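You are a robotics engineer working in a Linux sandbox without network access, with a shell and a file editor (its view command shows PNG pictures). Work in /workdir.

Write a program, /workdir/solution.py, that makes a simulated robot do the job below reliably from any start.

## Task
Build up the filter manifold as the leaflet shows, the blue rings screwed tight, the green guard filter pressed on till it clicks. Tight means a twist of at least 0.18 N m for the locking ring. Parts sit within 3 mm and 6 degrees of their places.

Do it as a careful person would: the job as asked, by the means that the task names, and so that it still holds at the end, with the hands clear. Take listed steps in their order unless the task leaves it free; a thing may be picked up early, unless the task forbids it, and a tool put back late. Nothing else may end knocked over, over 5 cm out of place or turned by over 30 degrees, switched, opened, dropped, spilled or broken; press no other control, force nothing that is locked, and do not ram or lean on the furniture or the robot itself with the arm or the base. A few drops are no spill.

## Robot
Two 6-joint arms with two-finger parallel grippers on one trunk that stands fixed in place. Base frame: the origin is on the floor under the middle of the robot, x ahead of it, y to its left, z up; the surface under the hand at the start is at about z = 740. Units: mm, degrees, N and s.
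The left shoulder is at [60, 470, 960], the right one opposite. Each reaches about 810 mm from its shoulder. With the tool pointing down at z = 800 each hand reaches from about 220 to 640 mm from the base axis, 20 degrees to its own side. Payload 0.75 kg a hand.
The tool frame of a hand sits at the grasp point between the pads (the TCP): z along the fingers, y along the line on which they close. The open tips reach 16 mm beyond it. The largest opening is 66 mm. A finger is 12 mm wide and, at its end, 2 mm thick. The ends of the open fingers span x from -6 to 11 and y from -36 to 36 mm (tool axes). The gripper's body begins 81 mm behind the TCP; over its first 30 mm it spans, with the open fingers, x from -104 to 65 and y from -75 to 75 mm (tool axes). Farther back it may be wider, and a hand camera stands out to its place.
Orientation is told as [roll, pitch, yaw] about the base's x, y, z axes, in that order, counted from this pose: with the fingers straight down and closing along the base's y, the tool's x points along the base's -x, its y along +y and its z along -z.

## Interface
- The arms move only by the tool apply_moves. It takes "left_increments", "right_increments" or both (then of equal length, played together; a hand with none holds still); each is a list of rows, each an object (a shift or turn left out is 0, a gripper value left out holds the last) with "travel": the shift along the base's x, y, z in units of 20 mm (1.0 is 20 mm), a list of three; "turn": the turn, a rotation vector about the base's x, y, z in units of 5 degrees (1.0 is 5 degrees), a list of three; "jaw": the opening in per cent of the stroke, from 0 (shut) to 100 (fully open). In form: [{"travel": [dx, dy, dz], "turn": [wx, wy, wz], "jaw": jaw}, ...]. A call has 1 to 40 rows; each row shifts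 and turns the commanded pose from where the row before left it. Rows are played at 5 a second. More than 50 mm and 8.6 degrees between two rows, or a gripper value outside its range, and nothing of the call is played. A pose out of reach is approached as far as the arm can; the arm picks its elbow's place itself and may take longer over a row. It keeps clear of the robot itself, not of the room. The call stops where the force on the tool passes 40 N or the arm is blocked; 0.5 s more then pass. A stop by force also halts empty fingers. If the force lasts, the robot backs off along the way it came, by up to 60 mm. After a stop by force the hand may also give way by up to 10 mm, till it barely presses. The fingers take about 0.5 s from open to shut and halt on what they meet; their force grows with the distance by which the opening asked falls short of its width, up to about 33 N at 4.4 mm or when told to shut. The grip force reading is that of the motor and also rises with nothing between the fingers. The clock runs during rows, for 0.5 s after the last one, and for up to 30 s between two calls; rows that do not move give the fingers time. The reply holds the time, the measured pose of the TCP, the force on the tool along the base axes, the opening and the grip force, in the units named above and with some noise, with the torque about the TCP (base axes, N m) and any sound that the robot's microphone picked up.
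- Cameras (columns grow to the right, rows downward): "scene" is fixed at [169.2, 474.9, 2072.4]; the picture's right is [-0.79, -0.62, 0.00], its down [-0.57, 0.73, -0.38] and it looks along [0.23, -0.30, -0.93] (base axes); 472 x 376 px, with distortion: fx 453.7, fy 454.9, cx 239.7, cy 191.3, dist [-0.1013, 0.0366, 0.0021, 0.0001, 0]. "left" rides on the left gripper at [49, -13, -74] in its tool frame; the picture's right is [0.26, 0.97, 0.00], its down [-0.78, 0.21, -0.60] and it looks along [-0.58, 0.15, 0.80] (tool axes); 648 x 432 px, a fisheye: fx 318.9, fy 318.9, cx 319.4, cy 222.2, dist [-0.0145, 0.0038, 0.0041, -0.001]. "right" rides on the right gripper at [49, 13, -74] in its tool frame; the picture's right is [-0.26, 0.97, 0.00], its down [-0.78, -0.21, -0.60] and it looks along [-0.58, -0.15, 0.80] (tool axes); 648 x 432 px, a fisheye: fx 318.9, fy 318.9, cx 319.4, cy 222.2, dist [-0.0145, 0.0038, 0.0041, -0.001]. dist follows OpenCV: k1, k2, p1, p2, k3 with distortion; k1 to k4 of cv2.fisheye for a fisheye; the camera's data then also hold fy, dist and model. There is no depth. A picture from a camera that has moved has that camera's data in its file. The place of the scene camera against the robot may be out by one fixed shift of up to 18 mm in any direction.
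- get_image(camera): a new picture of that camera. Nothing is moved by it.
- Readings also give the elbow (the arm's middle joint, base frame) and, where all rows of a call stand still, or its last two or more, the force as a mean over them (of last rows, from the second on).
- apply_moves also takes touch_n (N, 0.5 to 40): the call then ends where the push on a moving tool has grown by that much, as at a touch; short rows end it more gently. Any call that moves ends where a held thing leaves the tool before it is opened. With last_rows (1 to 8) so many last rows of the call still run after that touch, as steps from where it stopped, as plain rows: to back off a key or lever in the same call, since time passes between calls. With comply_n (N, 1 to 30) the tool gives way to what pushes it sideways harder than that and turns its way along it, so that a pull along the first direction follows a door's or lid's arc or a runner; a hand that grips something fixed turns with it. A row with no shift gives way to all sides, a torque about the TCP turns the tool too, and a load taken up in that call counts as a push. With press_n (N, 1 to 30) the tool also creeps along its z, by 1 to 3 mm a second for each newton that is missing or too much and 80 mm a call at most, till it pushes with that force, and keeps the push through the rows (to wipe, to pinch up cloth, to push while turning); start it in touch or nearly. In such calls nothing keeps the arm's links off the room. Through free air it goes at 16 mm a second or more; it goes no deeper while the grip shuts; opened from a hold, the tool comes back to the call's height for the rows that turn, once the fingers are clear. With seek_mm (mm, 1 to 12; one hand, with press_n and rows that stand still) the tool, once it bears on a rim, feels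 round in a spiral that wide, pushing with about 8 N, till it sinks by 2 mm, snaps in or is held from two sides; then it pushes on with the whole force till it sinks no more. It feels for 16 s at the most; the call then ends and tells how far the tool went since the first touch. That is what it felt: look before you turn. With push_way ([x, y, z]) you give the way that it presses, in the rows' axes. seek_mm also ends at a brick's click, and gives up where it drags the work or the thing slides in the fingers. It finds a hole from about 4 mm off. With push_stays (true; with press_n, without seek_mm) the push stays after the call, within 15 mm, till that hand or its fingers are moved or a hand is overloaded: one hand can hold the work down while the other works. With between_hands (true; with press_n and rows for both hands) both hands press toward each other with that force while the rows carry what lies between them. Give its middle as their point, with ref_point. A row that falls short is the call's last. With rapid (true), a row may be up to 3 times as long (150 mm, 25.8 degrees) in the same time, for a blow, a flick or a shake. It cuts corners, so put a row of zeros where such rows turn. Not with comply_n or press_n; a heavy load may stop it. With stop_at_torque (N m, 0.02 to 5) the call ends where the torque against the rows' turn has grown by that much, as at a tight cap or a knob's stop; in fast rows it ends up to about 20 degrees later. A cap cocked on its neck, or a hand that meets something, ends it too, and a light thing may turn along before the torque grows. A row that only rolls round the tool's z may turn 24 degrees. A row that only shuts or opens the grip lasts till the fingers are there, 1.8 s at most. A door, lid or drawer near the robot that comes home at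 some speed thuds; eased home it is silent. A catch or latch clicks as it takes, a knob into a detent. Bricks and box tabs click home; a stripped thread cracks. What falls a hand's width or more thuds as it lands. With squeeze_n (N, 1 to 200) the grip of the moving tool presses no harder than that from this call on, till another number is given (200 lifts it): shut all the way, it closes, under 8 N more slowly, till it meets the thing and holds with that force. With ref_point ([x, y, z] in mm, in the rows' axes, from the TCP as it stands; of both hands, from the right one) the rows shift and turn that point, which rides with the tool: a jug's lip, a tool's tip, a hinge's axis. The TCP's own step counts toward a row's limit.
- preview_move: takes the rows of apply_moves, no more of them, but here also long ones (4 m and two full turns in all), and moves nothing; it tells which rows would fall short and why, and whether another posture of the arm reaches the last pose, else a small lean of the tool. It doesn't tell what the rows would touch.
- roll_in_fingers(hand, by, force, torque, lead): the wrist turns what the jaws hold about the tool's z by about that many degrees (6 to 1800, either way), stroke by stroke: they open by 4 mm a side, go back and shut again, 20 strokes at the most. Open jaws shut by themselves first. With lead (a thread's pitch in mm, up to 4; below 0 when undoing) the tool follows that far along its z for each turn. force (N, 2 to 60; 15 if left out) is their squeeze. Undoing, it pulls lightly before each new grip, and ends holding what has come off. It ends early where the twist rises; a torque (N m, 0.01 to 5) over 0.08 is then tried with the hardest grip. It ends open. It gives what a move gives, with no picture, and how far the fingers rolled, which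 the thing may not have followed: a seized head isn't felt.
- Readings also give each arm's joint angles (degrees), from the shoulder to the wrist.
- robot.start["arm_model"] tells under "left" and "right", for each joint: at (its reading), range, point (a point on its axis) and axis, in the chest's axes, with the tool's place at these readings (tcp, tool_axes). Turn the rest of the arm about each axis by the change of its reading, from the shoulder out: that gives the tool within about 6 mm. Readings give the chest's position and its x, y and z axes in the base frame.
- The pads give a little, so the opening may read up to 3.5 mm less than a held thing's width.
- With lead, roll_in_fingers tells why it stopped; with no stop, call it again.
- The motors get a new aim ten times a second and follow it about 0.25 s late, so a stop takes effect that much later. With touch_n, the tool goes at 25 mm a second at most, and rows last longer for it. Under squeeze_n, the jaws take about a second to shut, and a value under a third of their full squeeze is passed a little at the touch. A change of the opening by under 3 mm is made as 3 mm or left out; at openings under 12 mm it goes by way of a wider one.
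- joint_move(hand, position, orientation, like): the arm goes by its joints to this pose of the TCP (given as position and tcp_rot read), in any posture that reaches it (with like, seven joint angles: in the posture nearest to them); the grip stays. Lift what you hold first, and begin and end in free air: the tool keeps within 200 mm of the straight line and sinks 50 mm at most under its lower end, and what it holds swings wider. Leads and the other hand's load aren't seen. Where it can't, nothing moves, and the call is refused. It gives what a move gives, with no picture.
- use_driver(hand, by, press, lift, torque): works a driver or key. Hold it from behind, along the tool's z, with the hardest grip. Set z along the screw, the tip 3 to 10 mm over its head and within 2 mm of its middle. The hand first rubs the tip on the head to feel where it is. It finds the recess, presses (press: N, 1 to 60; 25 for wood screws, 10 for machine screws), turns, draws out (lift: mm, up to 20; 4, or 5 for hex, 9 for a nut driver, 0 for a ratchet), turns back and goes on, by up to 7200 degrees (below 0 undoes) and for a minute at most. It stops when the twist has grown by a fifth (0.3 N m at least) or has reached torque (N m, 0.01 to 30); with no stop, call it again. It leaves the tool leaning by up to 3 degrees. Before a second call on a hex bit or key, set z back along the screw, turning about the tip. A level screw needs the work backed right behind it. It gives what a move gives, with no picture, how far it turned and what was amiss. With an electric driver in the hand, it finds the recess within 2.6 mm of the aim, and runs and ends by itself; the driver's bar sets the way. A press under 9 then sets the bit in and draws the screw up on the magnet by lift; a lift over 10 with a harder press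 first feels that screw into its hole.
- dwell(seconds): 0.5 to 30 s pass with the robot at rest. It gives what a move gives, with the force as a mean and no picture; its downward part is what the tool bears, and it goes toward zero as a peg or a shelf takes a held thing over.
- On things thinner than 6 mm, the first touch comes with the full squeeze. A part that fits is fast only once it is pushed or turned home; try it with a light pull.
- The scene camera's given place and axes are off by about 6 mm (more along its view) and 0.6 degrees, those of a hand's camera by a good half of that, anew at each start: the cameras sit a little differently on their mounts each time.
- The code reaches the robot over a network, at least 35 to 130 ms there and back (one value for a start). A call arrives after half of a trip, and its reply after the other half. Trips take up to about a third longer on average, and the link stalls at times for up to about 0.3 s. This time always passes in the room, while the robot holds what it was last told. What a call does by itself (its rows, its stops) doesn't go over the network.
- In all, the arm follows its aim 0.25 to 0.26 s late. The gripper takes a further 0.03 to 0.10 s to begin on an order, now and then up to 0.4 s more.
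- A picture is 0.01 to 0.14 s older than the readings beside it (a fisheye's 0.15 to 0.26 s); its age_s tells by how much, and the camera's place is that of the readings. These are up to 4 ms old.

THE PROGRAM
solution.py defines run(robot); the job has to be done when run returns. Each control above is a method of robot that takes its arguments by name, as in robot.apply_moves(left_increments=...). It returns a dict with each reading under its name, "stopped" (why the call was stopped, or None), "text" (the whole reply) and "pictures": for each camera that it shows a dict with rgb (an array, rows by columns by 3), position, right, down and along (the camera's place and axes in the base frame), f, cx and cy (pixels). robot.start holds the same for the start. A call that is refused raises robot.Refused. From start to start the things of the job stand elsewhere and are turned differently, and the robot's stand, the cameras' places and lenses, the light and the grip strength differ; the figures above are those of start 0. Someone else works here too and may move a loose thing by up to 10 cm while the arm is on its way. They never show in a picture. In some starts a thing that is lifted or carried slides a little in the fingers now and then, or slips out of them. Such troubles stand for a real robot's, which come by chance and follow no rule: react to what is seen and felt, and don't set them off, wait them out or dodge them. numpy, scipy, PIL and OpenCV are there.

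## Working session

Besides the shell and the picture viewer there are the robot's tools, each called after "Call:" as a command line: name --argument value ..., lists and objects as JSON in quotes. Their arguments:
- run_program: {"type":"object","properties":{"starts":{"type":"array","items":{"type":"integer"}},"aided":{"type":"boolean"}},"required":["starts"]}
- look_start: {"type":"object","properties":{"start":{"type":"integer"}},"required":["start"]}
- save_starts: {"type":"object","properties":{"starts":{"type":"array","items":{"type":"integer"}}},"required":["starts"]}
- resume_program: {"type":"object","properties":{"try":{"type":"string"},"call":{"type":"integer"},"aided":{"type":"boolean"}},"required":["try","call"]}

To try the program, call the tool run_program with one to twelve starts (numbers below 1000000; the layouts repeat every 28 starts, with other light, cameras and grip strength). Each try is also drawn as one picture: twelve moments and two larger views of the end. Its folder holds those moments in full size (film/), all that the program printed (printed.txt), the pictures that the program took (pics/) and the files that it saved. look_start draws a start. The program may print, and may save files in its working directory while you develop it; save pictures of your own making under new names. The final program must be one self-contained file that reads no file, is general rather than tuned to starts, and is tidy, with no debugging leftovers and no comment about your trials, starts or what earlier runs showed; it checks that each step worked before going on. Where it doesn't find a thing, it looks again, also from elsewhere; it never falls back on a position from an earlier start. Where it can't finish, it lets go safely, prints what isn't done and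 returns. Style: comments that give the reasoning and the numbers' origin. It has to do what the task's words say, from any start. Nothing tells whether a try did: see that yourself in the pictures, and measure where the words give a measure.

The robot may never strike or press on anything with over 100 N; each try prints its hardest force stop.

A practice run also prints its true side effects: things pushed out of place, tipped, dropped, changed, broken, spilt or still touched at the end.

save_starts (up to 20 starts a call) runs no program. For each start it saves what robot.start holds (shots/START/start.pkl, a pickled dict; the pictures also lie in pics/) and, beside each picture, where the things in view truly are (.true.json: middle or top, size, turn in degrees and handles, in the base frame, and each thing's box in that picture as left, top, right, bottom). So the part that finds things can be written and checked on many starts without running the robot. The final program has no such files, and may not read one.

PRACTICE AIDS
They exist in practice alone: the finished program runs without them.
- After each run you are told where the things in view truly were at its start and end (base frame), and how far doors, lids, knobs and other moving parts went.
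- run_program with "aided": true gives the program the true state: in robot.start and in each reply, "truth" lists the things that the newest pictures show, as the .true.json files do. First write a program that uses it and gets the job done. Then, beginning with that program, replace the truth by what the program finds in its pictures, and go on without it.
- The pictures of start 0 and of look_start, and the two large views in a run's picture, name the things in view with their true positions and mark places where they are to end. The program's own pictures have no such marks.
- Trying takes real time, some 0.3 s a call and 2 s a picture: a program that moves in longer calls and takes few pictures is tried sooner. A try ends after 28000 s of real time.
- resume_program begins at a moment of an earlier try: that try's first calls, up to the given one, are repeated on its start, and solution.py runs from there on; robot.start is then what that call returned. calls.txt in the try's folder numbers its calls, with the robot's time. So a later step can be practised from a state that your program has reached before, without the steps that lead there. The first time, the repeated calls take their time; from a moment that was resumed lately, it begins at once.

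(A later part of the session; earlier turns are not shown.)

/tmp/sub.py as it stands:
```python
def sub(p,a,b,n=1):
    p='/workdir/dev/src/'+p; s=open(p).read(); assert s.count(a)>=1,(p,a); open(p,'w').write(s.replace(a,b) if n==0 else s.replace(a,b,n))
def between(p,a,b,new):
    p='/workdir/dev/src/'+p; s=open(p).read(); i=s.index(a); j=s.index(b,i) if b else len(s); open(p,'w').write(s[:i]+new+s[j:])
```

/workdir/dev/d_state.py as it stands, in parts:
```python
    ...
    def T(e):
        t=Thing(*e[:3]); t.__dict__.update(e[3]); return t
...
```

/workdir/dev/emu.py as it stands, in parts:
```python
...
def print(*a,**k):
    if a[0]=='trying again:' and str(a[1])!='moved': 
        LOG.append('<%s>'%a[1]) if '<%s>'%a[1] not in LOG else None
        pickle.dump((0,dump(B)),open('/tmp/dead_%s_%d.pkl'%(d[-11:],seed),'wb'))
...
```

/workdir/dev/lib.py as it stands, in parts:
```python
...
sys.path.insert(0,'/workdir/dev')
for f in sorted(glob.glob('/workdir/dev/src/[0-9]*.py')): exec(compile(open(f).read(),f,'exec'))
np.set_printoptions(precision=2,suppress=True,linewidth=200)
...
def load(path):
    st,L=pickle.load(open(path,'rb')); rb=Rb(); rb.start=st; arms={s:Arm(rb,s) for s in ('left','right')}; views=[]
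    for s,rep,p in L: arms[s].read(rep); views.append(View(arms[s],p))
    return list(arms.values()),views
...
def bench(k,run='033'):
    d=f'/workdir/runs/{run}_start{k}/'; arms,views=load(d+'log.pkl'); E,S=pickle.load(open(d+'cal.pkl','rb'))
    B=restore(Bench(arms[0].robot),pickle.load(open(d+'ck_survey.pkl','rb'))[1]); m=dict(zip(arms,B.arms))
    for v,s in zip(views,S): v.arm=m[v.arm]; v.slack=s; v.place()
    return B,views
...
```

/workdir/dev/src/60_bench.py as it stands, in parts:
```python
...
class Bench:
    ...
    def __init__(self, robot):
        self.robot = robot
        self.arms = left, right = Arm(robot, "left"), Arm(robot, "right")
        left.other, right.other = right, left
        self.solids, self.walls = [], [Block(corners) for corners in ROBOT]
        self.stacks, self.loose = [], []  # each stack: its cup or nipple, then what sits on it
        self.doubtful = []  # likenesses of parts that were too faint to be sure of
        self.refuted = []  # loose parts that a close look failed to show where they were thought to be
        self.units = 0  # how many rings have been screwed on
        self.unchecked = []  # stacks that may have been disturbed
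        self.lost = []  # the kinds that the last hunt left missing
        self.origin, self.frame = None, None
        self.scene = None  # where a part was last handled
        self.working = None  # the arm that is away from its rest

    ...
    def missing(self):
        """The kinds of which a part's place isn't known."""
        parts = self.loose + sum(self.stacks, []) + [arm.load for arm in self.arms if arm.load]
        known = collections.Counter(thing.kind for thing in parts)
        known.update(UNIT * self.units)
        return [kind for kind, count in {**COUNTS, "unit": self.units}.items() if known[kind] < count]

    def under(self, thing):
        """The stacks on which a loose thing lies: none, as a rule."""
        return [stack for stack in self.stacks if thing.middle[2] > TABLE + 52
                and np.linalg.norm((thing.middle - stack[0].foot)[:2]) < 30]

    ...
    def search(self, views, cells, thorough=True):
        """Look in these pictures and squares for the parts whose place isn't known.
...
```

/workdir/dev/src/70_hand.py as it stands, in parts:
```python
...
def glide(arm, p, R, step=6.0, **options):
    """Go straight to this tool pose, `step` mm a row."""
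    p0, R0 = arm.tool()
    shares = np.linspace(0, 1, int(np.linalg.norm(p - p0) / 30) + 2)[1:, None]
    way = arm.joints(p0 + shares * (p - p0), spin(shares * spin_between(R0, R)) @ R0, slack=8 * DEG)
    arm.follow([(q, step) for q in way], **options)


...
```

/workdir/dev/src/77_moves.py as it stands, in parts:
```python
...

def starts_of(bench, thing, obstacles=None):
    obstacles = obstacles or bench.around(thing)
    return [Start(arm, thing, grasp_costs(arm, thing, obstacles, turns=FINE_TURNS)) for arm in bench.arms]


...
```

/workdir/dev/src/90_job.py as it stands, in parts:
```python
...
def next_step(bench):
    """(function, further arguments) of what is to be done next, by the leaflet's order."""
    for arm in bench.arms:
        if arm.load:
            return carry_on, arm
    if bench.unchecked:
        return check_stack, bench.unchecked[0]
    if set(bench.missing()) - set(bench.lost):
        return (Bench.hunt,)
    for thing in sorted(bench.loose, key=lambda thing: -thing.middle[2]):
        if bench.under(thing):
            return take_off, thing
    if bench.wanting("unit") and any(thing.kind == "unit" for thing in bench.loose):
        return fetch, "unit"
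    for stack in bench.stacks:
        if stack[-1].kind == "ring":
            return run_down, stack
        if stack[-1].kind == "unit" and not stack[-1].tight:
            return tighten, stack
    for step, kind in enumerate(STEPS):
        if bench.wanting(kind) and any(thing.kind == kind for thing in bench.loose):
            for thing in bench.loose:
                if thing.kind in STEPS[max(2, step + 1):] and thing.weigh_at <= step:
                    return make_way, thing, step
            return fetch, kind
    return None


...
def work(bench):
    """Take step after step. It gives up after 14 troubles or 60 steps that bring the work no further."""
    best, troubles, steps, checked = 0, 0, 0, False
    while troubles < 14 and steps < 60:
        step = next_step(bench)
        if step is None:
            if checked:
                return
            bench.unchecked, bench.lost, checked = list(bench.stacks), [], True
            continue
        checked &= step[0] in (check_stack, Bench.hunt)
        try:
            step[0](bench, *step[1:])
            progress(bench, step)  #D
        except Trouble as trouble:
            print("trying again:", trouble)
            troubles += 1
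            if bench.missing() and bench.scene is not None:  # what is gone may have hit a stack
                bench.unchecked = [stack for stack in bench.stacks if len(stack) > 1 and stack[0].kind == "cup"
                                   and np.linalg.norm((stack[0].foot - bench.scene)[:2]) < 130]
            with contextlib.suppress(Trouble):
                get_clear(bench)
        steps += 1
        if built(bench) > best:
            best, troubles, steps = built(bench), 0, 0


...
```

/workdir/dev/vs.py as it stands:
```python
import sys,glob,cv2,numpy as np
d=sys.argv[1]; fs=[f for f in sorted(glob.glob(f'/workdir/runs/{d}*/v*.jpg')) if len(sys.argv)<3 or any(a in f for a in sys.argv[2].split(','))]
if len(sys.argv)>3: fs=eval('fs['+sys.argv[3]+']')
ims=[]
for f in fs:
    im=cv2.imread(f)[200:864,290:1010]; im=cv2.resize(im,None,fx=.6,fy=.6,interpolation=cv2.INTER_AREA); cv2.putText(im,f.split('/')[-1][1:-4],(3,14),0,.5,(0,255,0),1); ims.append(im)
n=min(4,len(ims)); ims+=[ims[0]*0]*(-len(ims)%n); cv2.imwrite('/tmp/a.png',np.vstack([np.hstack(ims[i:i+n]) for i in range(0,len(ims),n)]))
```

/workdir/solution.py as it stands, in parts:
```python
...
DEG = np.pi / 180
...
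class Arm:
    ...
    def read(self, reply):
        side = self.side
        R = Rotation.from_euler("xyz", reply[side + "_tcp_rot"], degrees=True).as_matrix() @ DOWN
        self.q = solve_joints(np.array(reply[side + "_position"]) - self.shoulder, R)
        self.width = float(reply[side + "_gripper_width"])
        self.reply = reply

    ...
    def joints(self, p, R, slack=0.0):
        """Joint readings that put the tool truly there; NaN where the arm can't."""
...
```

```bash
cd /workdir/dev; grep -n "DROP\|trying\|DONE\|HUNT\|hunted\|TOP\|PLAN\|END\|Error" ../runs/050*/printed.txt | cut -c1-170
```

```text
1:PLAN frit left [311.5 -25.4 756.8] slant 7 cost 5.4 [436.  146.2 741. ]
9:DROP frit [441.6, 136.9, 870.9] None call 328
10:trying again: the frit slipped out of the fingers
19:TOP frit [430.   45.  850.3] 0.00 False
20:== DONE check_stack call 333 t 452.0 cpu 5
31:== DONE check_stack call 337 t 459.4 cpu 7
32:PLAN frit right [311.4  44.8 756.5] slant 7 cost 5.6 [436.4 -54.6 741.1]
40:DROP frit [434.8, -46.5, 869.0] None call 360
41:trying again: the frit slipped out of the fingers
52:== DONE check_stack call 365 t 504.4 cpu 11
59:== DONE check_stack call 369 t 510.7 cpu 12
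60:PLAN frit left [311.8 114.9 756.7] slant 15 cost 5.7 [435.3  44.5 740.5]
69:DROP frit [437.2, 35.4, 894.5] None call 382
70:trying again: the frit slipped out of the fingers
78:== DONE check_stack call 386 t 541.1 cpu 14
94:== DONE check_stack call 394 t 560.4 cpu 18
101:== DONE check_stack call 398 t 566.7 cpu 19
105:== DONE take_off call 413 t 586.1 cpu 19
106:PLAN funnel right [ 541.6 -360.9  771.1] slant 15 cost 0.7 [437.3 -56.  739.6]
114:== DONE fetch funnel call 438 t 619.8 cpu 21
115:PLAN funnel right [ 415.5 -339.4  771.1] slant 30 cost 3.2 [435.9  45.7 739.7]
121:DROP funnel [438.0, 47.3, 933.3] None call 448
122:trying again: the funnel slipped out of the fingers
140:== DONE check_stack call 456 t 656.7 cpu 26
149:TOP funnel [436.9  44.3 883.1] 0.24 False
150:== DONE check_stack call 460 t 665.9 cpu 27
160:TOP funnel [435.8 145.5 883.9] 0.20 False
161:== DONE check_stack call 464 t 672.8 cpu 29
162:HUNT [funnel]
165:hunted [funnel]
166:== DONE hunt call 547 t 811.7 cpu 43
167:PLAN funnel left [630.5  28.9 770.8] slant 45 cost 6.6 [437.3 -56.  739.6]
175:DROP funnel [430.7, -60.1, 922.9] None call 562
176:trying again: the left arm was stopped: test
177:PLAN funnel left [12.9 -0.4 19.6] slant 45 cost 10.7 level 1 [ 310. -120.  771.] [0. 0. 1.]
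181:== DONE carry_on call 573 t 855.4 cpu 47
192:TOP funnel [437.5 -55.2 883.9] 0.15 False
193:== DONE check_stack call 577 t 861.9 cpu 48
203:TOP funnel [436.7  45.1 885.2] 0.27 False
204:== DONE check_stack call 581 t 874.9 cpu 50
205:PLAN funnel right [ 311.8 -123.4  770.6] slant 15 cost 0.7 [436.8 -55.4 739.8]
214:== DONE fetch funnel call 603 t 908.1 cpu 52
215:PLAN funnel left [375.2  16.2 763.3] slant 90 cost 20.2 level 2 [310.  320.  762.8] [ 1.   0.  -0.1]
223:== DONE fetch funnel call 626 t 953.4 cpu 61
224:PLAN funnel left [311.4 330.7 762.4] slant 45 cost 8.4 [436.   44.8 739.9]
233:== DONE fetch funnel call 656 t 989.2 cpu 63
234:PLAN ring left [543.7 491.  748.6] slant 15 cost 2.2 [436.   44.8 739.9]
240:DROP ring [490.9, 100.3, 949.0] None call 666
241:trying again: the ring slipped out of the fingers
253:TOP ring [437.  -56.  921.2] 0.39 False
254:== DONE check_stack call 670 t 1012.4 cpu 66
265:TOP ring [435.8  44.3 921.1] 0.32 False
266:== DONE check_stack call 674 t 1018.9 cpu 68
276:TOP funnel [436.3 145.2 881.4] 0.25 False
277:== DONE check_stack call 678 t 1030.3 cpu 69
278:HUNT [funnel ring]
285:hunted [funnel]
286:== DONE hunt call 760 t 1184.3 cpu 86
287:PLAN ring left [410.2 271.4 748.7] slant 15 cost 2.6 [436.1  44.8 739.9]
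297:== DONE fetch ring call 789 t 1225.6 cpu 88
308:== DONE run_down call 838 t 1335.2 cpu 89
317:DROP unit [420.2, 101.7, 1055.8] None call 850
318:trying again: the unit slipped out of the fingers
327:== DONE check_stack call 854 t 1361.8 cpu 91
333:TOP unit [435.7  46.4 878.8] 0.28 False
334:== DONE check_stack call 858 t 1371.3 cpu 93
343:TOP funnel [436.2 145.7 881.7] 0.21 False
344:== DONE check_stack call 862 t 1379.8 cpu 94
345:HUNT [funnel unit]
350:hunted [funnel]
351:== DONE hunt call 945 t 1533.9 cpu 114
352:PLAN unit left [341.2 109.2 770.8] slant -38 cost 21.2 level 1 [436.1  44.8 739.9]
363:== DONE fetch unit call 973 t 1572.8 cpu 116
381:== DONE tighten call 1023 t 1642.8 cpu 118
382:PLAN ring left [420.1 514.7 748.5] slant 38 cost 8.1 [437.1 -55.9 739.7]
389:DROP ring [535.4, 122.9, 917.0] None call 1033
390:trying again: the ring slipped out of the fingers
402:TOP ring [458.1 -58.1 917.9] 0.33 False
403:== DONE check_stack call 1037 t 1671.4 cpu 122
410:== DONE check_stack call 1041 t 1680.1 cpu 123
411:HUNT [funnel ring]
423:hunted [funnel]
424:== DONE hunt call 1141 t 1858.8 cpu 141
425:PLAN ring left [373.1 240.8 748.5] slant 45 cost 8.0 [437.  -55.1 739.2]
435:== DONE fetch ring call 1174 t 1908.6 cpu 144
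446:== DONE run_down call 1221 t 2023.3 cpu 145
464:== DONE tighten call 1275 t 2095.9 cpu 148
465:PLAN lid right [ 532.3 -177.5  752.5] slant 15 cost 2.5 [437.  -55.1 739.2]
472:DROP lid [442.5, -46.1, 1078.2] None call 1285
473:trying again: the lid slipped out of the fingers
481:TOP lid [427.1 -47.7 924.8] 0.40 False
482:== DONE check_stack call 1289 t 2117.5 cpu 152
491:TOP lid [424.   33.7 912.9] 0.36 False
492:== DONE check_stack call 1293 t 2126.2 cpu 154
493:HUNT [funnel lid]
501:hunted [funnel]
502:== DONE hunt call 1376 t 2286.4 cpu 170
503:PLAN lid right [ 373.1 -193.8  752.2] slant 15 cost 2.8 [436.  -55.3 740. ]
513:== DONE fetch lid call 1401 t 2324.6 cpu 172
514:PLAN lid right [ 644.9 -169.3  752.7] slant 30 cost 4.9 [436.3  44.7 739.5]
520:DROP lid [438.3, 50.8, 978.1] None call 1415
521:trying again: the lid slipped out of the fingers
528:== DONE check_stack call 1419 t 2348.9 cpu 174
537:TOP lid [435.9  46.1 924.9] 0.29 False
538:== DONE check_stack call 1423 t 2361.7 cpu 175
549:TOP funnel [436.6 145.7 882.2] 0.29 False
550:== DONE check_stack call 1428 t 2379.3 cpu 177
551:HUNT [funnel lid]
557:hunted [funnel]
558:== DONE hunt call 1510 t 2525.4 cpu 193
559:PLAN lid left [514.1 210.9 750.2] slant 15 cost 4.4 [435.6  44.7 740.5]
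567:trying again: the lid did not go home
568:PLAN lid left [ 6.7 -0.2 17.9] slant 15 cost 12.1 level 1 [370.  260.  752.5] [0. 0. 1.]
572:== DONE carry_on call 1544 t 2575.5 cpu 197
581:== DONE check_stack call 1548 t 2582.4 cpu 198
586:== DONE check_stack call 1552 t 2589.2 cpu 199
596:TOP funnel [436.1 145.5 883.7] 0.28 False
597:== DONE check_stack call 1556 t 2597.6 cpu 202
598:PLAN lid left [370.9 259.8 752. ] slant 15 cost 3.1 [436.2  44.6 740.5]
606:trying again: the lid did not go home
607:PLAN lid left [ 5.6 -0.2 18.8] slant 15 cost 11.9 level 1 [370.  260.  752.5] [0. 0. 1.]
611:== DONE carry_on call 1589 t 2643.3 cpu 205
620:== DONE check_stack call 1593 t 2650.5 cpu 207
627:== DONE check_stack call 1597 t 2658.2 cpu 208
637:TOP funnel [436.  145.4 883. ] 0.23 False
638:== DONE check_stack call 1601 t 2668.7 cpu 210
639:PLAN lid left [372.3 258.2 752.1] slant 15 cost 3.0 [435.4  45.5 740.9]
649:== DONE fetch lid call 1625 t 2697.6 cpu 212
656:== DONE check_stack call 1629 t 2703.3 cpu 213
663:== DONE check_stack call 1633 t 2710.9 cpu 215
673:TOP funnel [436.6 145.2 883.8] 0.27 False
674:== DONE check_stack call 1637 t 2719.8 cpu 217
678:== DONE check_stack call 1642 t 2734.6 cpu 218
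679:HUNT [funnel]
689:hunted [funnel]
690:== DONE hunt call 1725 t 2887.1 cpu 234
692:END ['1 funnel(s) not fitted', '1 ring(s) not fitted', '1 lid(s) not fitted', '1 ring(s) not tight'] 2897.0
```

```bash
cd /workdir/dev; sed -n '559,572p;598,611p;639,649p' ../runs/050*/printed.txt | cut -c1-420; python3 vs.py 050 lid_over,lid_held,lid_placed -16:; grep -n "lid did not" -B3 ../runs/048_start101/printed.txt | cut -c1-500
```

```text
PLAN lid left [514.1 210.9 750.2] slant 15 cost 4.4 [435.6  44.7 740.5]
hover [-1.8  0.1  0.9] deg 1.1 0.79
(-0.4 2.0 10.8|-0)(0.0 -0.6 3.8|-0)(1.4 -0.4 1.7|0)(0.5 -0.5 1.5|-4)shut [ 0.4 -0.5  2.1] 12.00
inspect [ 1.9 -0.   0.7] deg 1.0 0.72 w 12.00
 route [ 0. -0. 40.  0. -0. 40.] cost 80
inspect [ 2.5 -0.2  0.8] deg 1.0 0.75 w 12.00
 sight unit [-2.3  3.3  0.3] deg 1.3 0.79 120
(0.6 -1.5 9.0|-8)(-0.3 -0.3 3.1|-8)(0.2 0.3 1.5|-7)(0.0 0.2 1.2|-7) >(0.0 0.2 8.7|-7)(0.8 0.1 4.9|-5)(1.8 0.5 4.4|-3)(1.0 0.3 3.9|-0)inspect [ 2.2 -0.2  0.5] deg 2.4 0.73 w 12.00
trying again: the lid did not go home
PLAN lid left [ 6.7 -0.2 17.9] slant 15 cost 12.1 level 1 [370.  260.  752.5] [0. 0. 1.]
 route [ 0. -0. 40. -3. 11. 49.] cost 90
inspect [1.9 0.2 1.1] deg 0.6 0.72 w 12.00
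(-1.7 1.5 17.0|-0)(-1.0 2.1 10.4|-1)(-0.6 1.2 4.9|-0)(0.2 0.8 1.7|4)(0.3 0.7 1.6|6)left [ 0.9 -0.1 -0.5] 0.79 1
== DONE carry_on call 1544 t 2575.5 cpu 197
PLAN lid left [370.9 259.8 752. ] slant 15 cost 3.1 [436.2  44.6 740.5]
hover [-0.3 -0.2  0. ] deg 0.2 0.81
(-0.8 2.2 12.2|0)(-0.4 -0.1 5.4|0)(-0.5 -0.1 0.7|-0)shut [-0.3 -0.1  1.2] 12.30
inspect [ 0.8 -0.1  1.8] deg 0.5 0.75 w 12.30
 route [-2. 13. 48.  0. -0. 40.] cost 90
inspect [ 0.8 -0.1  1.1] deg 0.5 0.72 w 12.30
 sight unit [ 2.9 -2.9  0.1] deg 2.2 0.64 145
(-0.1 -0.3 6.6|-8)(0.2 -0.3 1.6|-7)(-0.1 -0.3 1.1|-7) >(-0.1 -0.3 8.6|-7)(-0.0 -0.1 4.5|-5)(0.4 0.3 4.3|-2)(0.5 0.5 4.2|1)inspect [ 1.1 -0.3  1.5] deg 0.6 0.69 w 12.30
trying again: the lid did not go home
PLAN lid left [ 5.6 -0.2 18.8] slant 15 cost 11.9 level 1 [370.  260.  752.5] [0. 0. 1.]
 route [ 0. -0. 40. -3. 12. 48.] cost 90
inspect [0.6 0.  1.8] deg 0.2 0.75 w 12.30
(0.2 -0.2 20.3|-0)(-0.7 -0.7 13.6|-0)(0.8 -0.7 8.7|-1)(-0.8 -0.8 3.5|-0)(1.4 -0.8 2.0|2)(1.7 -0.8 2.0|2)left [ 2.3 -1.8 -0.4] 0.81 1
== DONE carry_on call 1589 t 2643.3 cpu 205
PLAN lid left [372.3 258.2 752.1] slant 15 cost 3.0 [435.4  45.5 740.9]
hover [-0.1 -0.1 -0.3] deg 0.3 0.80
(-2.1 0.9 11.6|0)(0.4 0.3 6.0|-0)(0.1 -0.4 1.9|-0)(-0.4 -0.1 1.0|-0)shut [-0.3 -0.2  1.5] 12.20
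inspect [0.6 0.2 1.8] deg 0.5 0.76 w 12.20
 route [-2. 12. 48.  0. -0. 40.] cost 90
inspect [ 1.3 -0.1  1.7] deg 0.4 0.71 w 12.20
 sight unit [-1.   0.5  0.4] deg 1.0 0.78 134
(0.2 0.6 7.9|-0)(0.4 -0.1 3.2|-1)(0.3 -0.7 1.8|-1)(0.1 -0.8 0.4|-0) >(0.1 -0.8 7.9|-0)(0.4 -0.4 3.4|-1)(-0.2 -0.4 0.4|-2) >(-0.1 -0.2 4.9|-2)(0.2 -0.1 1.3|-1)(0.5 -0.1 0.8|1)(1.2 -0.1 0.4|-3) >end [ 1.2 -0.1 -1.1] {'None'}
 sight unit [ 1.2 -1.1 -0.1] deg 1.1 0.69 90
PLACED lid [ 1.5 -1.2 -0.8] deg 1.0 0.75 156 1
== DONE fetch lid call 1625 t 2697.6 cpu 212
314-inspect [0.4 0.9 1.4] deg 1.0 0.66 w 12.20
315- sight unit [-1.  -0.4  0.6] deg 0.5 0.67 100
316-(1.4 1.8 13.9|-8)(-0.8 0.6 4.0|-7)(-0.5 1.4 1.6|-5)(-0.2 0.8 2.0|-4)(-0.1 0.6 2.5|-4)(0.5 0.9 2.2|-4)(0.3 0.1 1.8|-4)(0.4 0.1 2.0|-3)(0.4 0.2 2.0|-4)(-0.2 0.0 0.9|-6) >(-0.2 0.0 8.4|-6)(0.5 -0.9 3.9|-3)(2.2 -2.1 3.2|-1)(0.2 -2.2 3.0|-1)inspect [0.7 1.2 0.4] deg 1.4 0.70 w 12.20
317:trying again: the lid did not go home
--
319-inspect [ 0.9  1.5 -0.5] deg 0.9 0.64 w 12.20
320- sight unit [-0.1  0.3  0.2] deg 0.6 0.68 102
321-(-1.1 1.0 16.2|0)(0.4 1.4 7.9|-0)(0.8 1.8 5.2|-2)(-0.4 0.3 1.3|-3) >(-0.4 0.3 8.8|-3)(0.5 -0.9 4.8|-2)(2.4 -1.4 4.6|1)(0.8 -1.6 3.9|0)inspect [ 1.1  1.3 -0.6] deg 2.2 0.64 w 12.20
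322:trying again: the lid did not go home
```

```bash
cd /workdir/dev; cat > /tmp/t.py <<'E'
import glob,pickle,re,collections,numpy as np
H=collections.Counter(); T=[]
for d in sorted(glob.glob('/workdir/runs/04[3-8]_start*')):
    try: L=pickle.load(open(d+'/calls.pkl','rb'))
    except Exception: continue
    for n,k,kw,r in L:
        if r.get('heard'): H[str(r['heard'])]+=1
    for l in open(d+'/printed.txt'):
        m=re.findall(r'\[(-?\d\.\d\d) (-?\d\.\d\d)\]',l)
        if m and 'regrip' not in l and 'inspect' in l: T.append((d[-7:],[tuple(map(float,x)) for x in m[-4:]]))
print(H); A=np.array([t[1][-1] for t in T]); print(len(T),A.min(0),np.median(A,0),A.max(0))
for t in sorted(T,key=lambda t:t[1][-1][1])[:6]: print(t)
for t in sorted(T,key=lambda t:-t[1][-1][0])[:3]: print(t)
E
python3 /tmp/t.py
```

```text
Counter({'snap': 24, 'thud': 3, 'pop': 1})
58 [0.39 0.24] [0.495 0.375] [0.64 0.59]
('start56', [(0.1, -0.03), (0.07, -0.05), (0.26, 0.1), (0.47, 0.24)])
('start70', [(0.12, 0.01), (0.09, -0.05), (0.25, 0.05), (0.45, 0.24)])
('start76', [(0.35, 0.09), (0.5, 0.24)])
('start57', [(0.11, 0.02), (0.08, -0.02), (0.06, 0.05), (0.42, 0.25)])
('start78', [(0.06, -0.02), (0.11, 0.0), (0.29, 0.21), (0.41, 0.25)])
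('start60', [(0.08, -0.03), (0.04, 0.03), (0.28, 0.16), (0.42, 0.25)])
('start81', [(0.11, 0.04), (0.35, 0.17), (0.64, 0.46)])
('start62', [(0.14, 0.02), (0.19, 0.06), (0.44, 0.21), (0.63, 0.42)])
('start60', [(0.06, 0.04), (0.37, 0.2), (0.43, 0.21), (0.63, 0.37)])
```

```bash
cd /workdir/dev; cat > /tmp/x.py <<'E'
exec(open('/tmp/sub.py').read())
sub('90_job.py','''            if bench.missing() and bench.scene is not None:  # what is gone may have hit a stack''','''            if bench.newly_missing() and bench.scene is not None:  # what is gone may have hit a stack''')
sub('90_job.py','''    if set(bench.missing()) - set(bench.lost):''','''    if bench.newly_missing():''')
sub('60_bench.py','''    def under(self, thing):''','''    def newly_missing(self):
        return set(self.missing()) - set(self.lost)

    def under(self, thing):''')
sub('60_bench.py','''        self.refuted = []  # loose parts that a close look failed to show where they were thought to be''','''        self.refuted = []  # where parts were thought to be, but a close look failed to show them''')
E
python3 /tmp/x.py; python3 build.py final; python3 lint.py ../solution.py; awk 'length>120{print FNR": "$0}' ../solution.py; grep -n -i "start\b\|trial\|earlier run\|debug\|#D" ../solution.py | grep -v "start\.\|start,\|start)\|start in\|trial\.\|trial,\|trial =" | cut -c1-160
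```

```text
unused top ['run']
unused methods []
unused attrs set()
__init__ never given faint
__init__ never given soft
__init__ never given axis
long [1624] lines 2446
['            print("trying again:", trouble)', '            print("trying again:", trouble)', '            print("%s broke off: %r" % (part.__name__, error))', '    print("not done: " + ", ".join(undone(bench)) if undone(bench) else "the manifold is built up")']
1624:     glide(arm, ends[np.isfinite(arm.joints(ends, np.array([R] * 4), slack=8 * DEG)).all(1).argmax()], R, step, **options)
80:# Link lengths and joint ranges are those of robot.start["arm_model"], the ranges less 4 degrees or
262:        stopped = self.play(commands + [commands[-1]] * (1 + rest) + [start] * rest, jaw=jaw, **options)
304:        start = self.q + self.lag
1992:Start = collections.namedtuple("Start", "arm thing costs")
1997:    return [Start(arm, thing, grasp_costs(arm, thing, obstacles, turns=FINE_TURNS)) for arm in bench.arms]
2067:    arm, thing, costs = start
2114:    start = Start(arm, thing, np.where(likeness == likeness.max(), 0, np.inf)[:, None])
2115:    deliver(bench, arm, plan_move(bench, [start], stacks or built_up(bench, thing.kind), bench.obstacles(),
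2158:    """The arm, its tool's axes at the start and the angle of the longest easy stroke round a ring.
```

```bash
cd /workdir/dev; cat > /tmp/x.py <<'E'
exec(open('/tmp/sub.py').read())
import re
p='/workdir/dev/src/77_moves.py'; s=open(p).read()
for a,b in (('Start','Source'),('starts_of','sources_of'),('starts','sources'),('start','source')): s=re.sub(r'\b%s\b'%a,b,s)
open(p,'w').write(s)
for f in ('60_bench.py','75_parts.py'):
    p='/workdir/dev/src/'+f; s=open(p).read(); assert not re.search(r'\bprobe\b',s); open(p,'w').write(re.sub(r'\btrial\b','probe',s))
sub('70_hand.py','''    glide(arm, ends[np.isfinite(arm.joints(ends, np.array([R] * 4), slack=8 * DEG)).all(1).argmax()], R, step, **options)''','''    reached = np.isfinite(arm.joints(ends, np.array([R] * 4), slack=8 * DEG)).all(1)
    glide(arm, ends[reached.argmax()], R, step, **options)''')
E
python3 /tmp/x.py; grep -n "starts_of\|Start\b" *.py src/*.py; python3 build.py final; python3 lint.py ../solution.py; awk 'length>120{print FNR": "$0}' ../solution.py; sed -n '/^EASY/,/^def make_way/p' ../solution.py
```

```text
unused top ['run']
unused methods []
unused attrs set()
__init__ never given faint
__init__ never given soft
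__init__ never given axis
long [] lines 2447
['            print("trying again:", trouble)', '            print("trying again:", trouble)', '            print("%s broke off: %r" % (part.__name__, error))', '    print("not done: " + ", ".join(undone(bench)) if undone(bench) else "the manifold is built up")']
EASY = 12.0  # plain moves cost 1 to 8

# A part in a hand or on the bench, with what it costs the arm to take it, by slant and turn.
Source = collections.namedtuple("Source", "arm thing costs")


def sources_of(bench, thing, obstacles=None):
    obstacles = obstacles or bench.around(thing)
    return [Source(arm, thing, grasp_costs(arm, thing, obstacles, turns=FINE_TURNS)) for arm in bench.arms]


def free_spots(bench, size, obstacles):
    """Places with room to leave a part, well in from the bench's edge: some between the arms, some
    on each one's side."""
    grid = box(np.arange(250, 620, 20), np.arange(-420, 421, 20), [TABLE + 40])
    grid = grid[(grid - bench.origin) @ bench.frame[:, 0] > BENCH_X[0] + size + 10]
    gaps = room(np.stack([grid, grid - UP * 36], 1), 0, obstacles, 90, floor=0)
    tall = room(grid[:, None] + UP * 110, 0, obstacles, 110, floor=0)
    merit = np.where(gaps > size + 6, np.minimum(gaps - size, 35) + 0.3 * tall, -np.inf)
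    merit, spots = merit - 0.12 * np.abs(grid[:, 1]) - 0.05 * np.abs(grid[:, 0] - 330), []
    for low, high, count in ((-180, 180, 5), (140, 420, 2), (-420, -140, 2)):
        for _ in range(count):
            offered = np.where((grid[:, 1] >= low) & (grid[:, 1] <= high), merit, -np.inf)
            if np.isfinite(offered.max()):
                spots.append(grid[offered.argmax()] * (1, 1, 0) + UP * TABLE)
                merit[np.linalg.norm((grid - spots[-1])[:, :2], axis=1) < 70] = -np.inf
    return spots


def seat_ends(bench, kind, stacks, obstacles):
    """(arm, stack, cost by slant) of fitting such a part on each stack.

    Below 0 a slant puts the camera over the part, which then hides its seat."""
    limit = np.where(np.abs(SLANTS) < GRIPS[kind].slant,
                     ((SLANTS - 8 * DEG) / np.where(SLANTS < 8 * DEG, 11 * DEG, 25 * DEG)) ** 2, np.inf)
    return [(arm, stack, limit + grasp_costs(arm, seat_on(stack, kind), obstacles,
                                             stack[-1].shape.top - SEATS[kind].rise + ABOVE).min(1))
            for stack in stacks for arm in bench.arms]


def best_move(sources, ends):
    """(cost, source, slant's index, end): a grasp keeps its slant, so that has to suit both ends."""
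    return min(((total.min(), source, total.argmin(), end) for source in sources for arm, end, onward in ends
                if arm is source.arm for total in [source.costs.min(1) + onward]),
               key=lambda offer: offer[0], default=(np.inf,) * 4)


def plan_move(bench, sources, stacks, obstacles, direct=True):
    """The best next move that gets a part to one of the stacks: the source, the slant's index, and
    the stack or a pose on the bench. Where no grasp suits both ends or no arm reaches both, the
    part is left on the bench between, once or more: first standing is tried, then lying."""
    kind, halts = sources[0].thing.kind, []
    shape, ends = SHAPES[kind], seat_ends(bench, kind, stacks, obstacles)
    skipped, hardship = 0 if direct else len(ends), min(source.costs.min() for source in sources)
    flat = [tilt for tilt in shape.safe_rests if np.sin(tilt) < 0.1][:1 if kind == "frit" else 2]
    for level, tilts in enumerate([flat, [tilt for tilt in shape.safe_rests if np.sin(tilt) > 0.1], [], [], []]):
        cost, source, slant, end = best_move(sources, ends[skipped:])
        if cost < hardship + EASY * (level + 1) or level == 4:
            break
        for place, (axis, height) in itertools.product(free_spots(bench, shape.size, obstacles),
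                                                       shape.poses(tilts, 30 * DEG)):
            pose = Thing.around(kind, place + UP * height, axis)
            halts.append((pose, {arm: grasp_costs(arm, pose, obstacles).min(1) for arm in bench.arms}))
        onwards = [min((costs[arm] + onward).min() for arm, _, onward in ends) for _, costs in halts]
        ends += [(arm, pose, costs[arm] + onward + 8) for (pose, costs), onward in zip(halts, onwards)
                 for arm in bench.arms if np.isfinite(onward)]
    if not np.isfinite(cost):
        raise Trouble("no hand can take a %s to its place" % kind)
    return source, slant, end


def deliver(bench, arm, end):
    arm.load.tries += 1
    bench.scene = (end if isinstance(end, Thing) else end[0]).foot
    (put_down if isinstance(end, Thing) else mount)(bench, arm, end)


def move(bench, source, slant, end):
    arm, thing, costs = source
    bench.scene = thing.middle
    pick(bench, arm, thing, grasp_axes(thing.axis, SLANTS[slant], FINE_TURNS[costs[slant].argmin()]))
    deliver(bench, arm, end)


def fetch(bench, kind):
    """Move a loose part of this kind to its seat, or a step nearer to it."""
    stacks = bench.wanting(kind)
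    sources = sum((sources_of(bench, thing) for thing in bench.loose if thing.kind == kind), [])
    cost, *direct = best_move(sources, seat_ends(bench, kind, stacks, bench.obstacles()))
    if cost < EASY:
        return move(bench, *direct)
    _, thing, costs = min(sources, key=lambda source: source.costs.min())
    if not np.isfinite(costs.min()):  # it may be a mere likeness, so the search is to go on elsewhere
        bench.loose.remove(thing)
        bench.solids.append(thing)
        raise Trouble("no hand can get at a %s" % kind)
    sources = [source for source in sources if source.thing is thing]
    move(bench, *plan_move(bench, sources, stacks, bench.obstacles(thing)))


def built_up(bench, kind):
    """The stacks for this kind as they will be when it is due."""
    stacks = [[stack[0]] for stack in (bench.stacks[3:] if kind == "guard" else bench.stacks[:3])]
    for stack, name in itertools.product(stacks, STEPS[1:STEPS.index("head" if kind == "unit" else kind)]):
        stack.append(seat_on(stack, name))
        if name == "ring":
            stack[2:] = [Thing("unit", stack[2].foot)]
    return stacks


def take_off(bench, thing):
    """Take a part that lies askew on a stack: to be fitted anew if a seat is ready, else to the bench.
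    A frit less than 8 mm off dips into its recess; that leaves too little to hold, so it is slid in."""
    stacks, stack = bench.wanting(thing.kind, thing), bench.under(thing)[0]
    if thing.kind == "frit" and stack in stacks and np.linalg.norm((thing.middle - stack[-1].middle)[:2]) < 8:
        return slide_in(bench, stack, thing)
    move(bench, *plan_move(bench, sources_of(bench, thing), stacks or built_up(bench, thing.kind),
                           bench.obstacles(thing), direct=bool(stacks)))


def carry_on(bench, arm):
    """Find a way on for the part that a trouble has left in the fingers. It goes to the bench after
    three tries, for a new grasp, and if a stack has to be looked at first."""
    thing, stacks = arm.load, bench.wanting(arm.load.kind)
    likeness = (UP @ about(1, -SLANTS) @ DOWN) @ thing.axis
    source = Source(arm, thing, np.where(likeness == likeness.max(), 0, np.inf)[:, None])
    deliver(bench, arm, plan_move(bench, [source], stacks or built_up(bench, thing.kind), bench.obstacles(),
                                  direct=bool(stacks) and thing.tries < 3 and not bench.unchecked)[2])


def make_way(bench, thing, step):
```

```bash
cd /workdir/dev; cp ../solution.py final_v1.py
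```

```text
(no output)
```

Call:
run_program --starts '[111,94,112,113,114,115]'

```text
start 111: the program ran to its end; ended at 1001 s after 617 calls; force stops 0; side effects: none; picture: runs/051_start111/film.png
truly, at the start (base frame, mm): rubber bung middle [490.0, 320.0, 754.0], turned -158.0 degrees; filter head middle [606.0, 122.0, 773.0], turned 165.0 degrees; frit disc middle [414.0, 115.0, 757.0], turned -90.0 degrees; filter funnel middle [590.0, -9.0, 771.0], turned -31.0 degrees; funnel lid middle [391.0, -120.0, 752.0], turned 164.0 degrees; rubber bung middle [605.0, 197.0, 754.0], turned -14.0 degrees; filter head middle [597.0, 298.0, 773.0], turned -34.0 degrees; frit disc middle [414.0, 45.0, 757.0], turned -90.0 degrees; filter funnel middle [578.0, -256.0, 771.0], turned 178.0 degrees; funnel lid middle [424.0, -340.0, 752.0], turned -79.0 degrees; rubber bung middle [424.0, 203.0, 754.0], turned 133.0 degrees; filter head middle [624.0, 418.0, 773.0], turned -96.0 degrees; frit disc middle [414.0, -25.0, 757.0], turned -90.0 degrees; filter funnel middle [554.0, -334.0, 771.0], turned -1.0 degrees; funnel lid middle [533.0, -156.0, 752.0], turned -100.0 degrees; locking ring middle [731.0, 309.0, 748.0], turned 110.0 degrees
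truly, at the end (base frame, mm): rubber bung middle [540.0, 145.0, 800.0], turned -168.0 degrees; filter head middle [540.0, -55.0, 817.0], turned 166.0 degrees; frit disc middle [540.0, 145.0, 850.0], turned -75.0 degrees; filter funnel middle [541.0, -54.0, 881.0], turned -72.0 degrees; funnel lid middle [391.0, -120.0, 752.0], turned 164.0 degrees; rubber bung middle [540.0, -55.0, 800.0], turned -31.0 degrees; filter head middle [539.0, 45.0, 817.0], turned -73.0 degrees; frit disc middle [540.0, -54.0, 850.0], turned -101.0 degrees; filter funnel middle [578.0, -256.0, 771.0], turned 178.0 degrees; funnel lid middle [424.0, -340.0, 752.0], turned -79.0 degrees; rubber bung middle [538.0, 45.0, 800.0], turned 153.0 degrees; filter head middle [540.0, 145.0, 817.0], turned -120.0 degrees; frit disc middle [539.0, 44.0, 850.0], turned -75.0 degrees; filter funnel middle [539.0, 44.0, 881.0], turned -76.0 degrees; funnel lid middle [533.0, -156.0, 752.0], turned -100.0 degrees; locking ring middle [731.0, 309.0, 748.0], turned 110.0 degrees
trying again: the guard is not where it was
trying again: no hand can get at a guard
trying again: the frit is not where it was
trying again: no hand can take a funnel to its place
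trying again: no hand can take a funnel to its place
trying again: no hand can take a funnel to its place
trying again: no hand can take a funnel to its place
trying again: no hand can take a funnel to its place
trying again: no hand can take a funnel to its place
trying again: no hand can take a funnel to its place
trying again: no hand can take a funnel to its place
trying again: no hand can take a funnel to its place
trying again: no hand can take a funnel to its place
trying again: no hand can take a funnel to its place
trying again: no hand can take a funnel to its place
trying again: no hand can take a funnel to its place
trying again: no hand can take a funnel to its place
not done: 1 guard(s) not fitted, 1 funnel(s) not fitted, 3 ring(s) not fitted, 3 lid(s) not fitted, 3 ring(s) not tight

start 94: the program ran to its end; ended at 1638 s after 1116 calls; force stops 0; side effects: none; picture: runs/051_start94/film.png
truly, at the start (base frame, mm): rubber bung middle [350.0, 365.0, 754.0], turned 115.0 degrees; filter head middle [493.0, 121.0, 773.0], turned 169.0 degrees; frit disc middle [314.0, 115.0, 757.0], turned -90.0 degrees; filter funnel middle [465.0, -260.0, 771.0], turned -143.0 degrees; funnel lid middle [560.0, -186.0, 752.0], turned -167.0 degrees; rubber bung middle [520.0, 447.0, 754.0], turned 152.0 degrees; filter head middle [379.0, 43.0, 773.0], turned 88.0 degrees; frit disc middle [314.0, 45.0, 757.0], turned -90.0 degrees; filter funnel middle [592.0, -98.0, 771.0], turned -145.0 degrees; funnel lid middle [363.0, -281.0, 752.0], turned -5.0 degrees; rubber bung middle [497.0, 266.0, 754.0], turned 62.0 degrees; filter head middle [443.0, -179.0, 773.0], turned -169.0 degrees; frit disc middle [314.0, -25.0, 757.0], turned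 -90.0 degrees; filter funnel middle [553.0, -377.0, 771.0], turned -41.0 degrees; funnel lid middle [367.0, -437.0, 752.0], turned 136.0 degrees; locking ring middle [324.0, 485.0, 748.0], turned 52.0 degrees
truly, at the end (base frame, mm): rubber bung middle [439.0, -55.0, 800.0], turned 169.0 degrees; filter head middle [439.0, 146.0, 817.0], turned 117.0 degrees; filter funnel middle [439.0, 146.0, 881.0], turned -145.0 degrees; funnel lid middle [440.0, -56.0, 916.0], turned -152.0 degrees; rubber bung middle [438.0, 146.0, 800.0], turned 120.0 degrees; filter head middle [438.0, 43.0, 817.0], turned 59.0 degrees; filter funnel middle [439.0, 43.0, 881.0], turned -155.0 degrees; funnel lid middle [438.0, 43.0, 916.0], turned 122.0 degrees; rubber bung middle [438.0, 44.0, 800.0], turned 29.0 degrees; filter head middle [439.0, -55.0, 817.0], turned 90.0 degrees; filter funnel middle [439.0, -56.0, 881.0], turned -111.0 degrees; funnel lid middle [439.0, 146.0, 916.0], turned -133.0 degrees; locking ring middle [439.0, -55.0, 850.0], turned -176.0 degrees; locking ring middle [439.0, 146.0, 850.0], turned -179.0 degrees; locking ring middle [438.0, 43.0, 850.0], turned 123.0 degrees; guard filter middle [439.0, -115.0, 811.0], turned 126.0 degrees
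trying again: the guard did not go home
trying again: the head did not go home
trying again: the frit does not sit right
trying again: the unit did not go home
trying again: the ring did not go home
trying again: the ring did not go home
the manifold is built up

start 112: the program ran to its end; ended at 1673 s after 1123 calls; force stops 0; side effects: none; picture: runs/051_start112/film.png
truly, at the start (base frame, mm): rubber bung middle [670.0, 311.0, 754.0], turned 127.0 degrees; filter head middle [770.0, 306.0, 773.0], turned -19.0 degrees; frit disc middle [364.0, 165.0, 757.0], turned -90.0 degrees; filter funnel middle [615.0, -9.0, 771.0], turned 128.0 degrees; funnel lid middle [534.0, -273.0, 752.0], turned -50.0 degrees; rubber bung middle [523.0, 434.0, 754.0], turned -124.0 degrees; filter head middle [528.0, 48.0, 773.0], turned 162.0 degrees; frit disc middle [364.0, 95.0, 757.0], turned -90.0 degrees; filter funnel middle [502.0, -143.0, 771.0], turned 122.0 degrees; funnel lid middle [375.0, -168.0, 752.0], turned -68.0 degrees; rubber bung middle [346.0, 271.0, 754.0], turned -153.0 degrees; filter head middle [596.0, 177.0, 779.0], turned -140.0 degrees; frit disc middle [364.0, 25.0, 757.0], turned -90.0 degrees; filter funnel middle [361.0, -78.0, 771.0], turned 122.0 degrees; funnel lid middle [391.0, -267.0, 752.0], turned -102.0 degrees; locking ring middle [430.0, 322.0, 748.0], turned 24.0 degrees
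truly, at the end (base frame, mm): rubber bung middle [489.0, -6.0, 800.0], turned 57.0 degrees; filter head middle [488.0, -6.0, 817.0], turned -47.0 degrees; filter funnel middle [489.0, 96.0, 881.0], turned 73.0 degrees; funnel lid middle [488.0, -7.0, 916.0], turned -69.0 degrees; rubber bung middle [488.0, 196.0, 800.0], turned -150.0 degrees; filter head middle [489.0, 95.0, 817.0], turned 112.0 degrees; filter funnel middle [488.0, -7.0, 881.0], turned 58.0 degrees; funnel lid middle [489.0, 96.0, 916.0], turned -18.0 degrees; rubber bung middle [489.0, 96.0, 800.0], turned -152.0 degrees; filter head middle [488.0, 196.0, 817.0], turned -162.0 degrees; filter funnel middle [489.0, 196.0, 881.0], turned 115.0 degrees; funnel lid middle [489.0, 196.0, 916.0], turned -47.0 degrees; locking ring middle [488.0, 196.0, 850.0], turned -24.0 degrees; locking ring middle [488.0, -6.0, 850.0], turned 3.0 degrees; locking ring middle [489.0, 95.0, 850.0], turned 179.0 degrees; guard filter middle [489.0, -65.0, 811.0], turned 140.0 degrees
trying again: the guard did not go home
trying again: the fingers did not get the bung right
trying again: the frit does not sit right
trying again: the ring did not go home
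trying again: the ring did not go home
the manifold is built up

start 113: the program ran to its end; ended at 1587 s after 1002 calls; force stops 1, the hardest at 40 N; side effects: none; picture: runs/051_start113/film.png
truly, at the start (base frame, mm): rubber bung middle [373.0, 357.0, 754.0], turned 91.0 degrees; filter head middle [623.0, 44.0, 773.0], turned 30.0 degrees; frit disc middle [314.0, 165.0, 757.0], turned -90.0 degrees; filter funnel middle [477.0, 17.0, 771.0], turned -98.0 degrees; funnel lid middle [572.0, -251.0, 752.0], turned -176.0 degrees; rubber bung middle [294.0, 411.0, 754.0], turned 72.0 degrees; filter head middle [434.0, 475.0, 773.0], turned 30.0 degrees; frit disc middle [314.0, 95.0, 757.0], turned -90.0 degrees; filter funnel middle [472.0, -133.0, 771.0], turned 135.0 degrees; funnel lid middle [359.0, -406.0, 752.0], turned 75.0 degrees; rubber bung middle [390.0, 103.0, 754.0], turned -24.0 degrees; filter head middle [454.0, 358.0, 773.0], turned -67.0 degrees; frit disc middle [314.0, 25.0, 757.0], turned -90.0 degrees; filter funnel middle [316.0, -159.0, 771.0], turned -42.0 degrees; funnel lid middle [424.0, -266.0, 752.0], turned -4.0 degrees; locking ring middle [501.0, 388.0, 748.0], turned 42.0 degrees
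truly, at the end (base frame, mm): rubber bung middle [438.0, 196.0, 800.0], turned 30.0 degrees; filter head middle [440.0, -5.0, 817.0], turned 5.0 degrees; filter funnel middle [439.0, 95.0, 881.0], turned -28.0 degrees; funnel lid middle [439.0, -7.0, 916.0], turned -157.0 degrees; rubber bung middle [439.0, -6.0, 800.0], turned -82.0 degrees; filter head middle [438.0, 95.0, 817.0], turned -19.0 degrees; filter funnel middle [440.0, -6.0, 881.0], turned 68.0 degrees; funnel lid middle [439.0, 197.0, 916.0], turned 159.0 degrees; rubber bung middle [438.0, 95.0, 800.0], turned -60.0 degrees; filter head middle [438.0, 196.0, 817.0], turned 142.0 degrees; filter funnel middle [439.0, 196.0, 881.0], turned -50.0 degrees; funnel lid middle [439.0, 95.0, 916.0], turned -85.0 degrees; locking ring middle [438.0, 95.0, 850.0], turned -18.0 degrees; locking ring middle [438.0, 196.0, 850.0], turned 21.0 degrees; locking ring middle [440.0, -5.0, 850.0], turned 62.0 degrees; guard filter middle [439.0, -65.0, 811.0], turned 110.0 degrees
trying again: the right arm was stopped: stopped in row 4 (right hand): the force on the tool passed its limit at 40 N (the readings are from after the stop); the commanded pose is now the measured one
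the manifold is built up

start 114: the program ran to its end; ended at 2014 s after 1317 calls; force stops 0; side effects: none; picture: runs/051_start114/film.png
truly, at the start (base frame, mm): rubber bung middle [543.0, 212.0, 754.0], turned -162.0 degrees; filter head middle [660.0, 468.0, 773.0], turned 88.0 degrees; frit disc middle [364.0, 115.0, 757.0], turned -90.0 degrees; filter funnel middle [610.0, -181.0, 771.0], turned 4.0 degrees; funnel lid middle [495.0, -180.0, 752.0], turned -66.0 degrees; rubber bung middle [369.0, 488.0, 754.0], turned 178.0 degrees; filter head middle [520.0, 323.0, 773.0], turned 71.0 degrees; frit disc middle [364.0, 45.0, 757.0], turned -90.0 degrees; filter funnel middle [400.0, -170.0, 771.0], turned -1.0 degrees; funnel lid middle [466.0, -308.0, 752.0], turned 166.0 degrees; rubber bung middle [415.0, 308.0, 754.0], turned -26.0 degrees; filter head middle [571.0, 52.0, 773.0], turned 74.0 degrees; frit disc middle [364.0, -25.0, 757.0], turned -90.0 degrees; filter funnel middle [584.0, -29.0, 771.0], turned 107.0 degrees; funnel lid middle [366.0, -312.0, 752.0], turned 59.0 degrees; locking ring middle [713.0, 353.0, 748.0], turned -94.0 degrees
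truly, at the end (base frame, mm): rubber bung middle [489.0, 46.0, 800.0], turned -120.0 degrees; filter head middle [488.0, 46.0, 817.0], turned 61.0 degrees; filter funnel middle [490.0, -57.0, 881.0], turned -101.0 degrees; funnel lid middle [489.0, -57.0, 916.0], turned -81.0 degrees; rubber bung middle [489.0, -56.0, 800.0], turned 0.0 degrees; filter head middle [490.0, 144.0, 817.0], turned 13.0 degrees; filter funnel middle [490.0, 144.0, 881.0], turned -56.0 degrees; funnel lid middle [488.0, 45.0, 916.0], turned 86.0 degrees; rubber bung middle [490.0, 145.0, 800.0], turned -46.0 degrees; filter head middle [489.0, -56.0, 817.0], turned -11.0 degrees; filter funnel middle [488.0, 46.0, 881.0], turned 40.0 degrees; funnel lid middle [491.0, 145.0, 916.0], turned 95.0 degrees; locking ring middle [489.0, -56.0, 850.0], turned -173.0 degrees; locking ring middle [490.0, 144.0, 850.0], turned 11.0 degrees; locking ring middle [488.0, 46.0, 850.0], turned -44.0 degrees; guard filter middle [489.0, -115.0, 811.0], turned 71.0 degrees
trying again: the right arm was stopped: stopped in row 9 (right hand): the held thing left the tool; the commanded pose is now the measured one
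trying again: the unit did not go home
trying again: the unit did not stay where it was put
trying again: the lid did not go home
trying again: the lid did not go home
the manifold is built up

start 115: the program ran to its end; ended at 1728 s after 1123 calls; force stops 0; side effects: none; picture: runs/051_start115/film.png
truly, at the start (base frame, mm): rubber bung middle [482.0, 115.0, 754.0], turned -41.0 degrees; filter head middle [516.0, 269.0, 759.0], turned -47.0 degrees; frit disc middle [314.0, 115.0, 757.0], turned -90.0 degrees; filter funnel middle [376.0, -296.0, 771.0], turned 91.0 degrees; funnel lid middle [473.0, -22.0, 752.0], turned -106.0 degrees; rubber bung middle [542.0, 437.0, 754.0], turned 103.0 degrees; filter head middle [571.0, -26.0, 773.0], turned 160.0 degrees; frit disc middle [315.0, 55.0, 757.0], turned -92.0 degrees; filter funnel middle [600.0, -145.0, 771.0], turned 115.0 degrees; funnel lid middle [436.0, -184.0, 752.0], turned 55.0 degrees; rubber bung middle [327.0, 277.0, 754.0], turned 126.0 degrees; filter head middle [398.0, 93.0, 773.0], turned 19.0 degrees; frit disc middle [314.0, -25.0, 757.0], turned -90.0 degrees; filter funnel middle [555.0, -239.0, 771.0], turned -166.0 degrees; funnel lid middle [331.0, -391.0, 752.0], turned 119.0 degrees; locking ring middle [435.0, 551.0, 748.0], turned 171.0 degrees
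truly, at the end (base frame, mm): rubber bung middle [439.0, -54.0, 800.0], turned 143.0 degrees; filter head middle [439.0, -54.0, 817.0], turned 145.0 degrees; filter funnel middle [439.0, 146.0, 881.0], turned 89.0 degrees; funnel lid middle [438.0, 45.0, 916.0], turned -105.0 degrees; rubber bung middle [438.0, 146.0, 800.0], turned 29.0 degrees; filter head middle [438.0, 46.0, 817.0], turned 145.0 degrees; filter funnel middle [439.0, 46.0, 881.0], turned 100.0 degrees; funnel lid middle [439.0, -54.0, 916.0], turned 55.0 degrees; rubber bung middle [438.0, 46.0, 800.0], turned 120.0 degrees; filter head middle [438.0, 146.0, 817.0], turned -69.0 degrees; filter funnel middle [439.0, -55.0, 881.0], turned 120.0 degrees; funnel lid middle [439.0, 146.0, 916.0], turned -155.0 degrees; locking ring middle [438.0, 146.0, 850.0], turned 80.0 degrees; locking ring middle [439.0, -54.0, 850.0], turned -43.0 degrees; locking ring middle [438.0, 46.0, 850.0], turned -105.0 degrees; guard filter middle [439.0, -115.0, 811.0], turned 112.0 degrees
trying again: the head is not where it was
trying again: the ring did not go home
the manifold is built up
```

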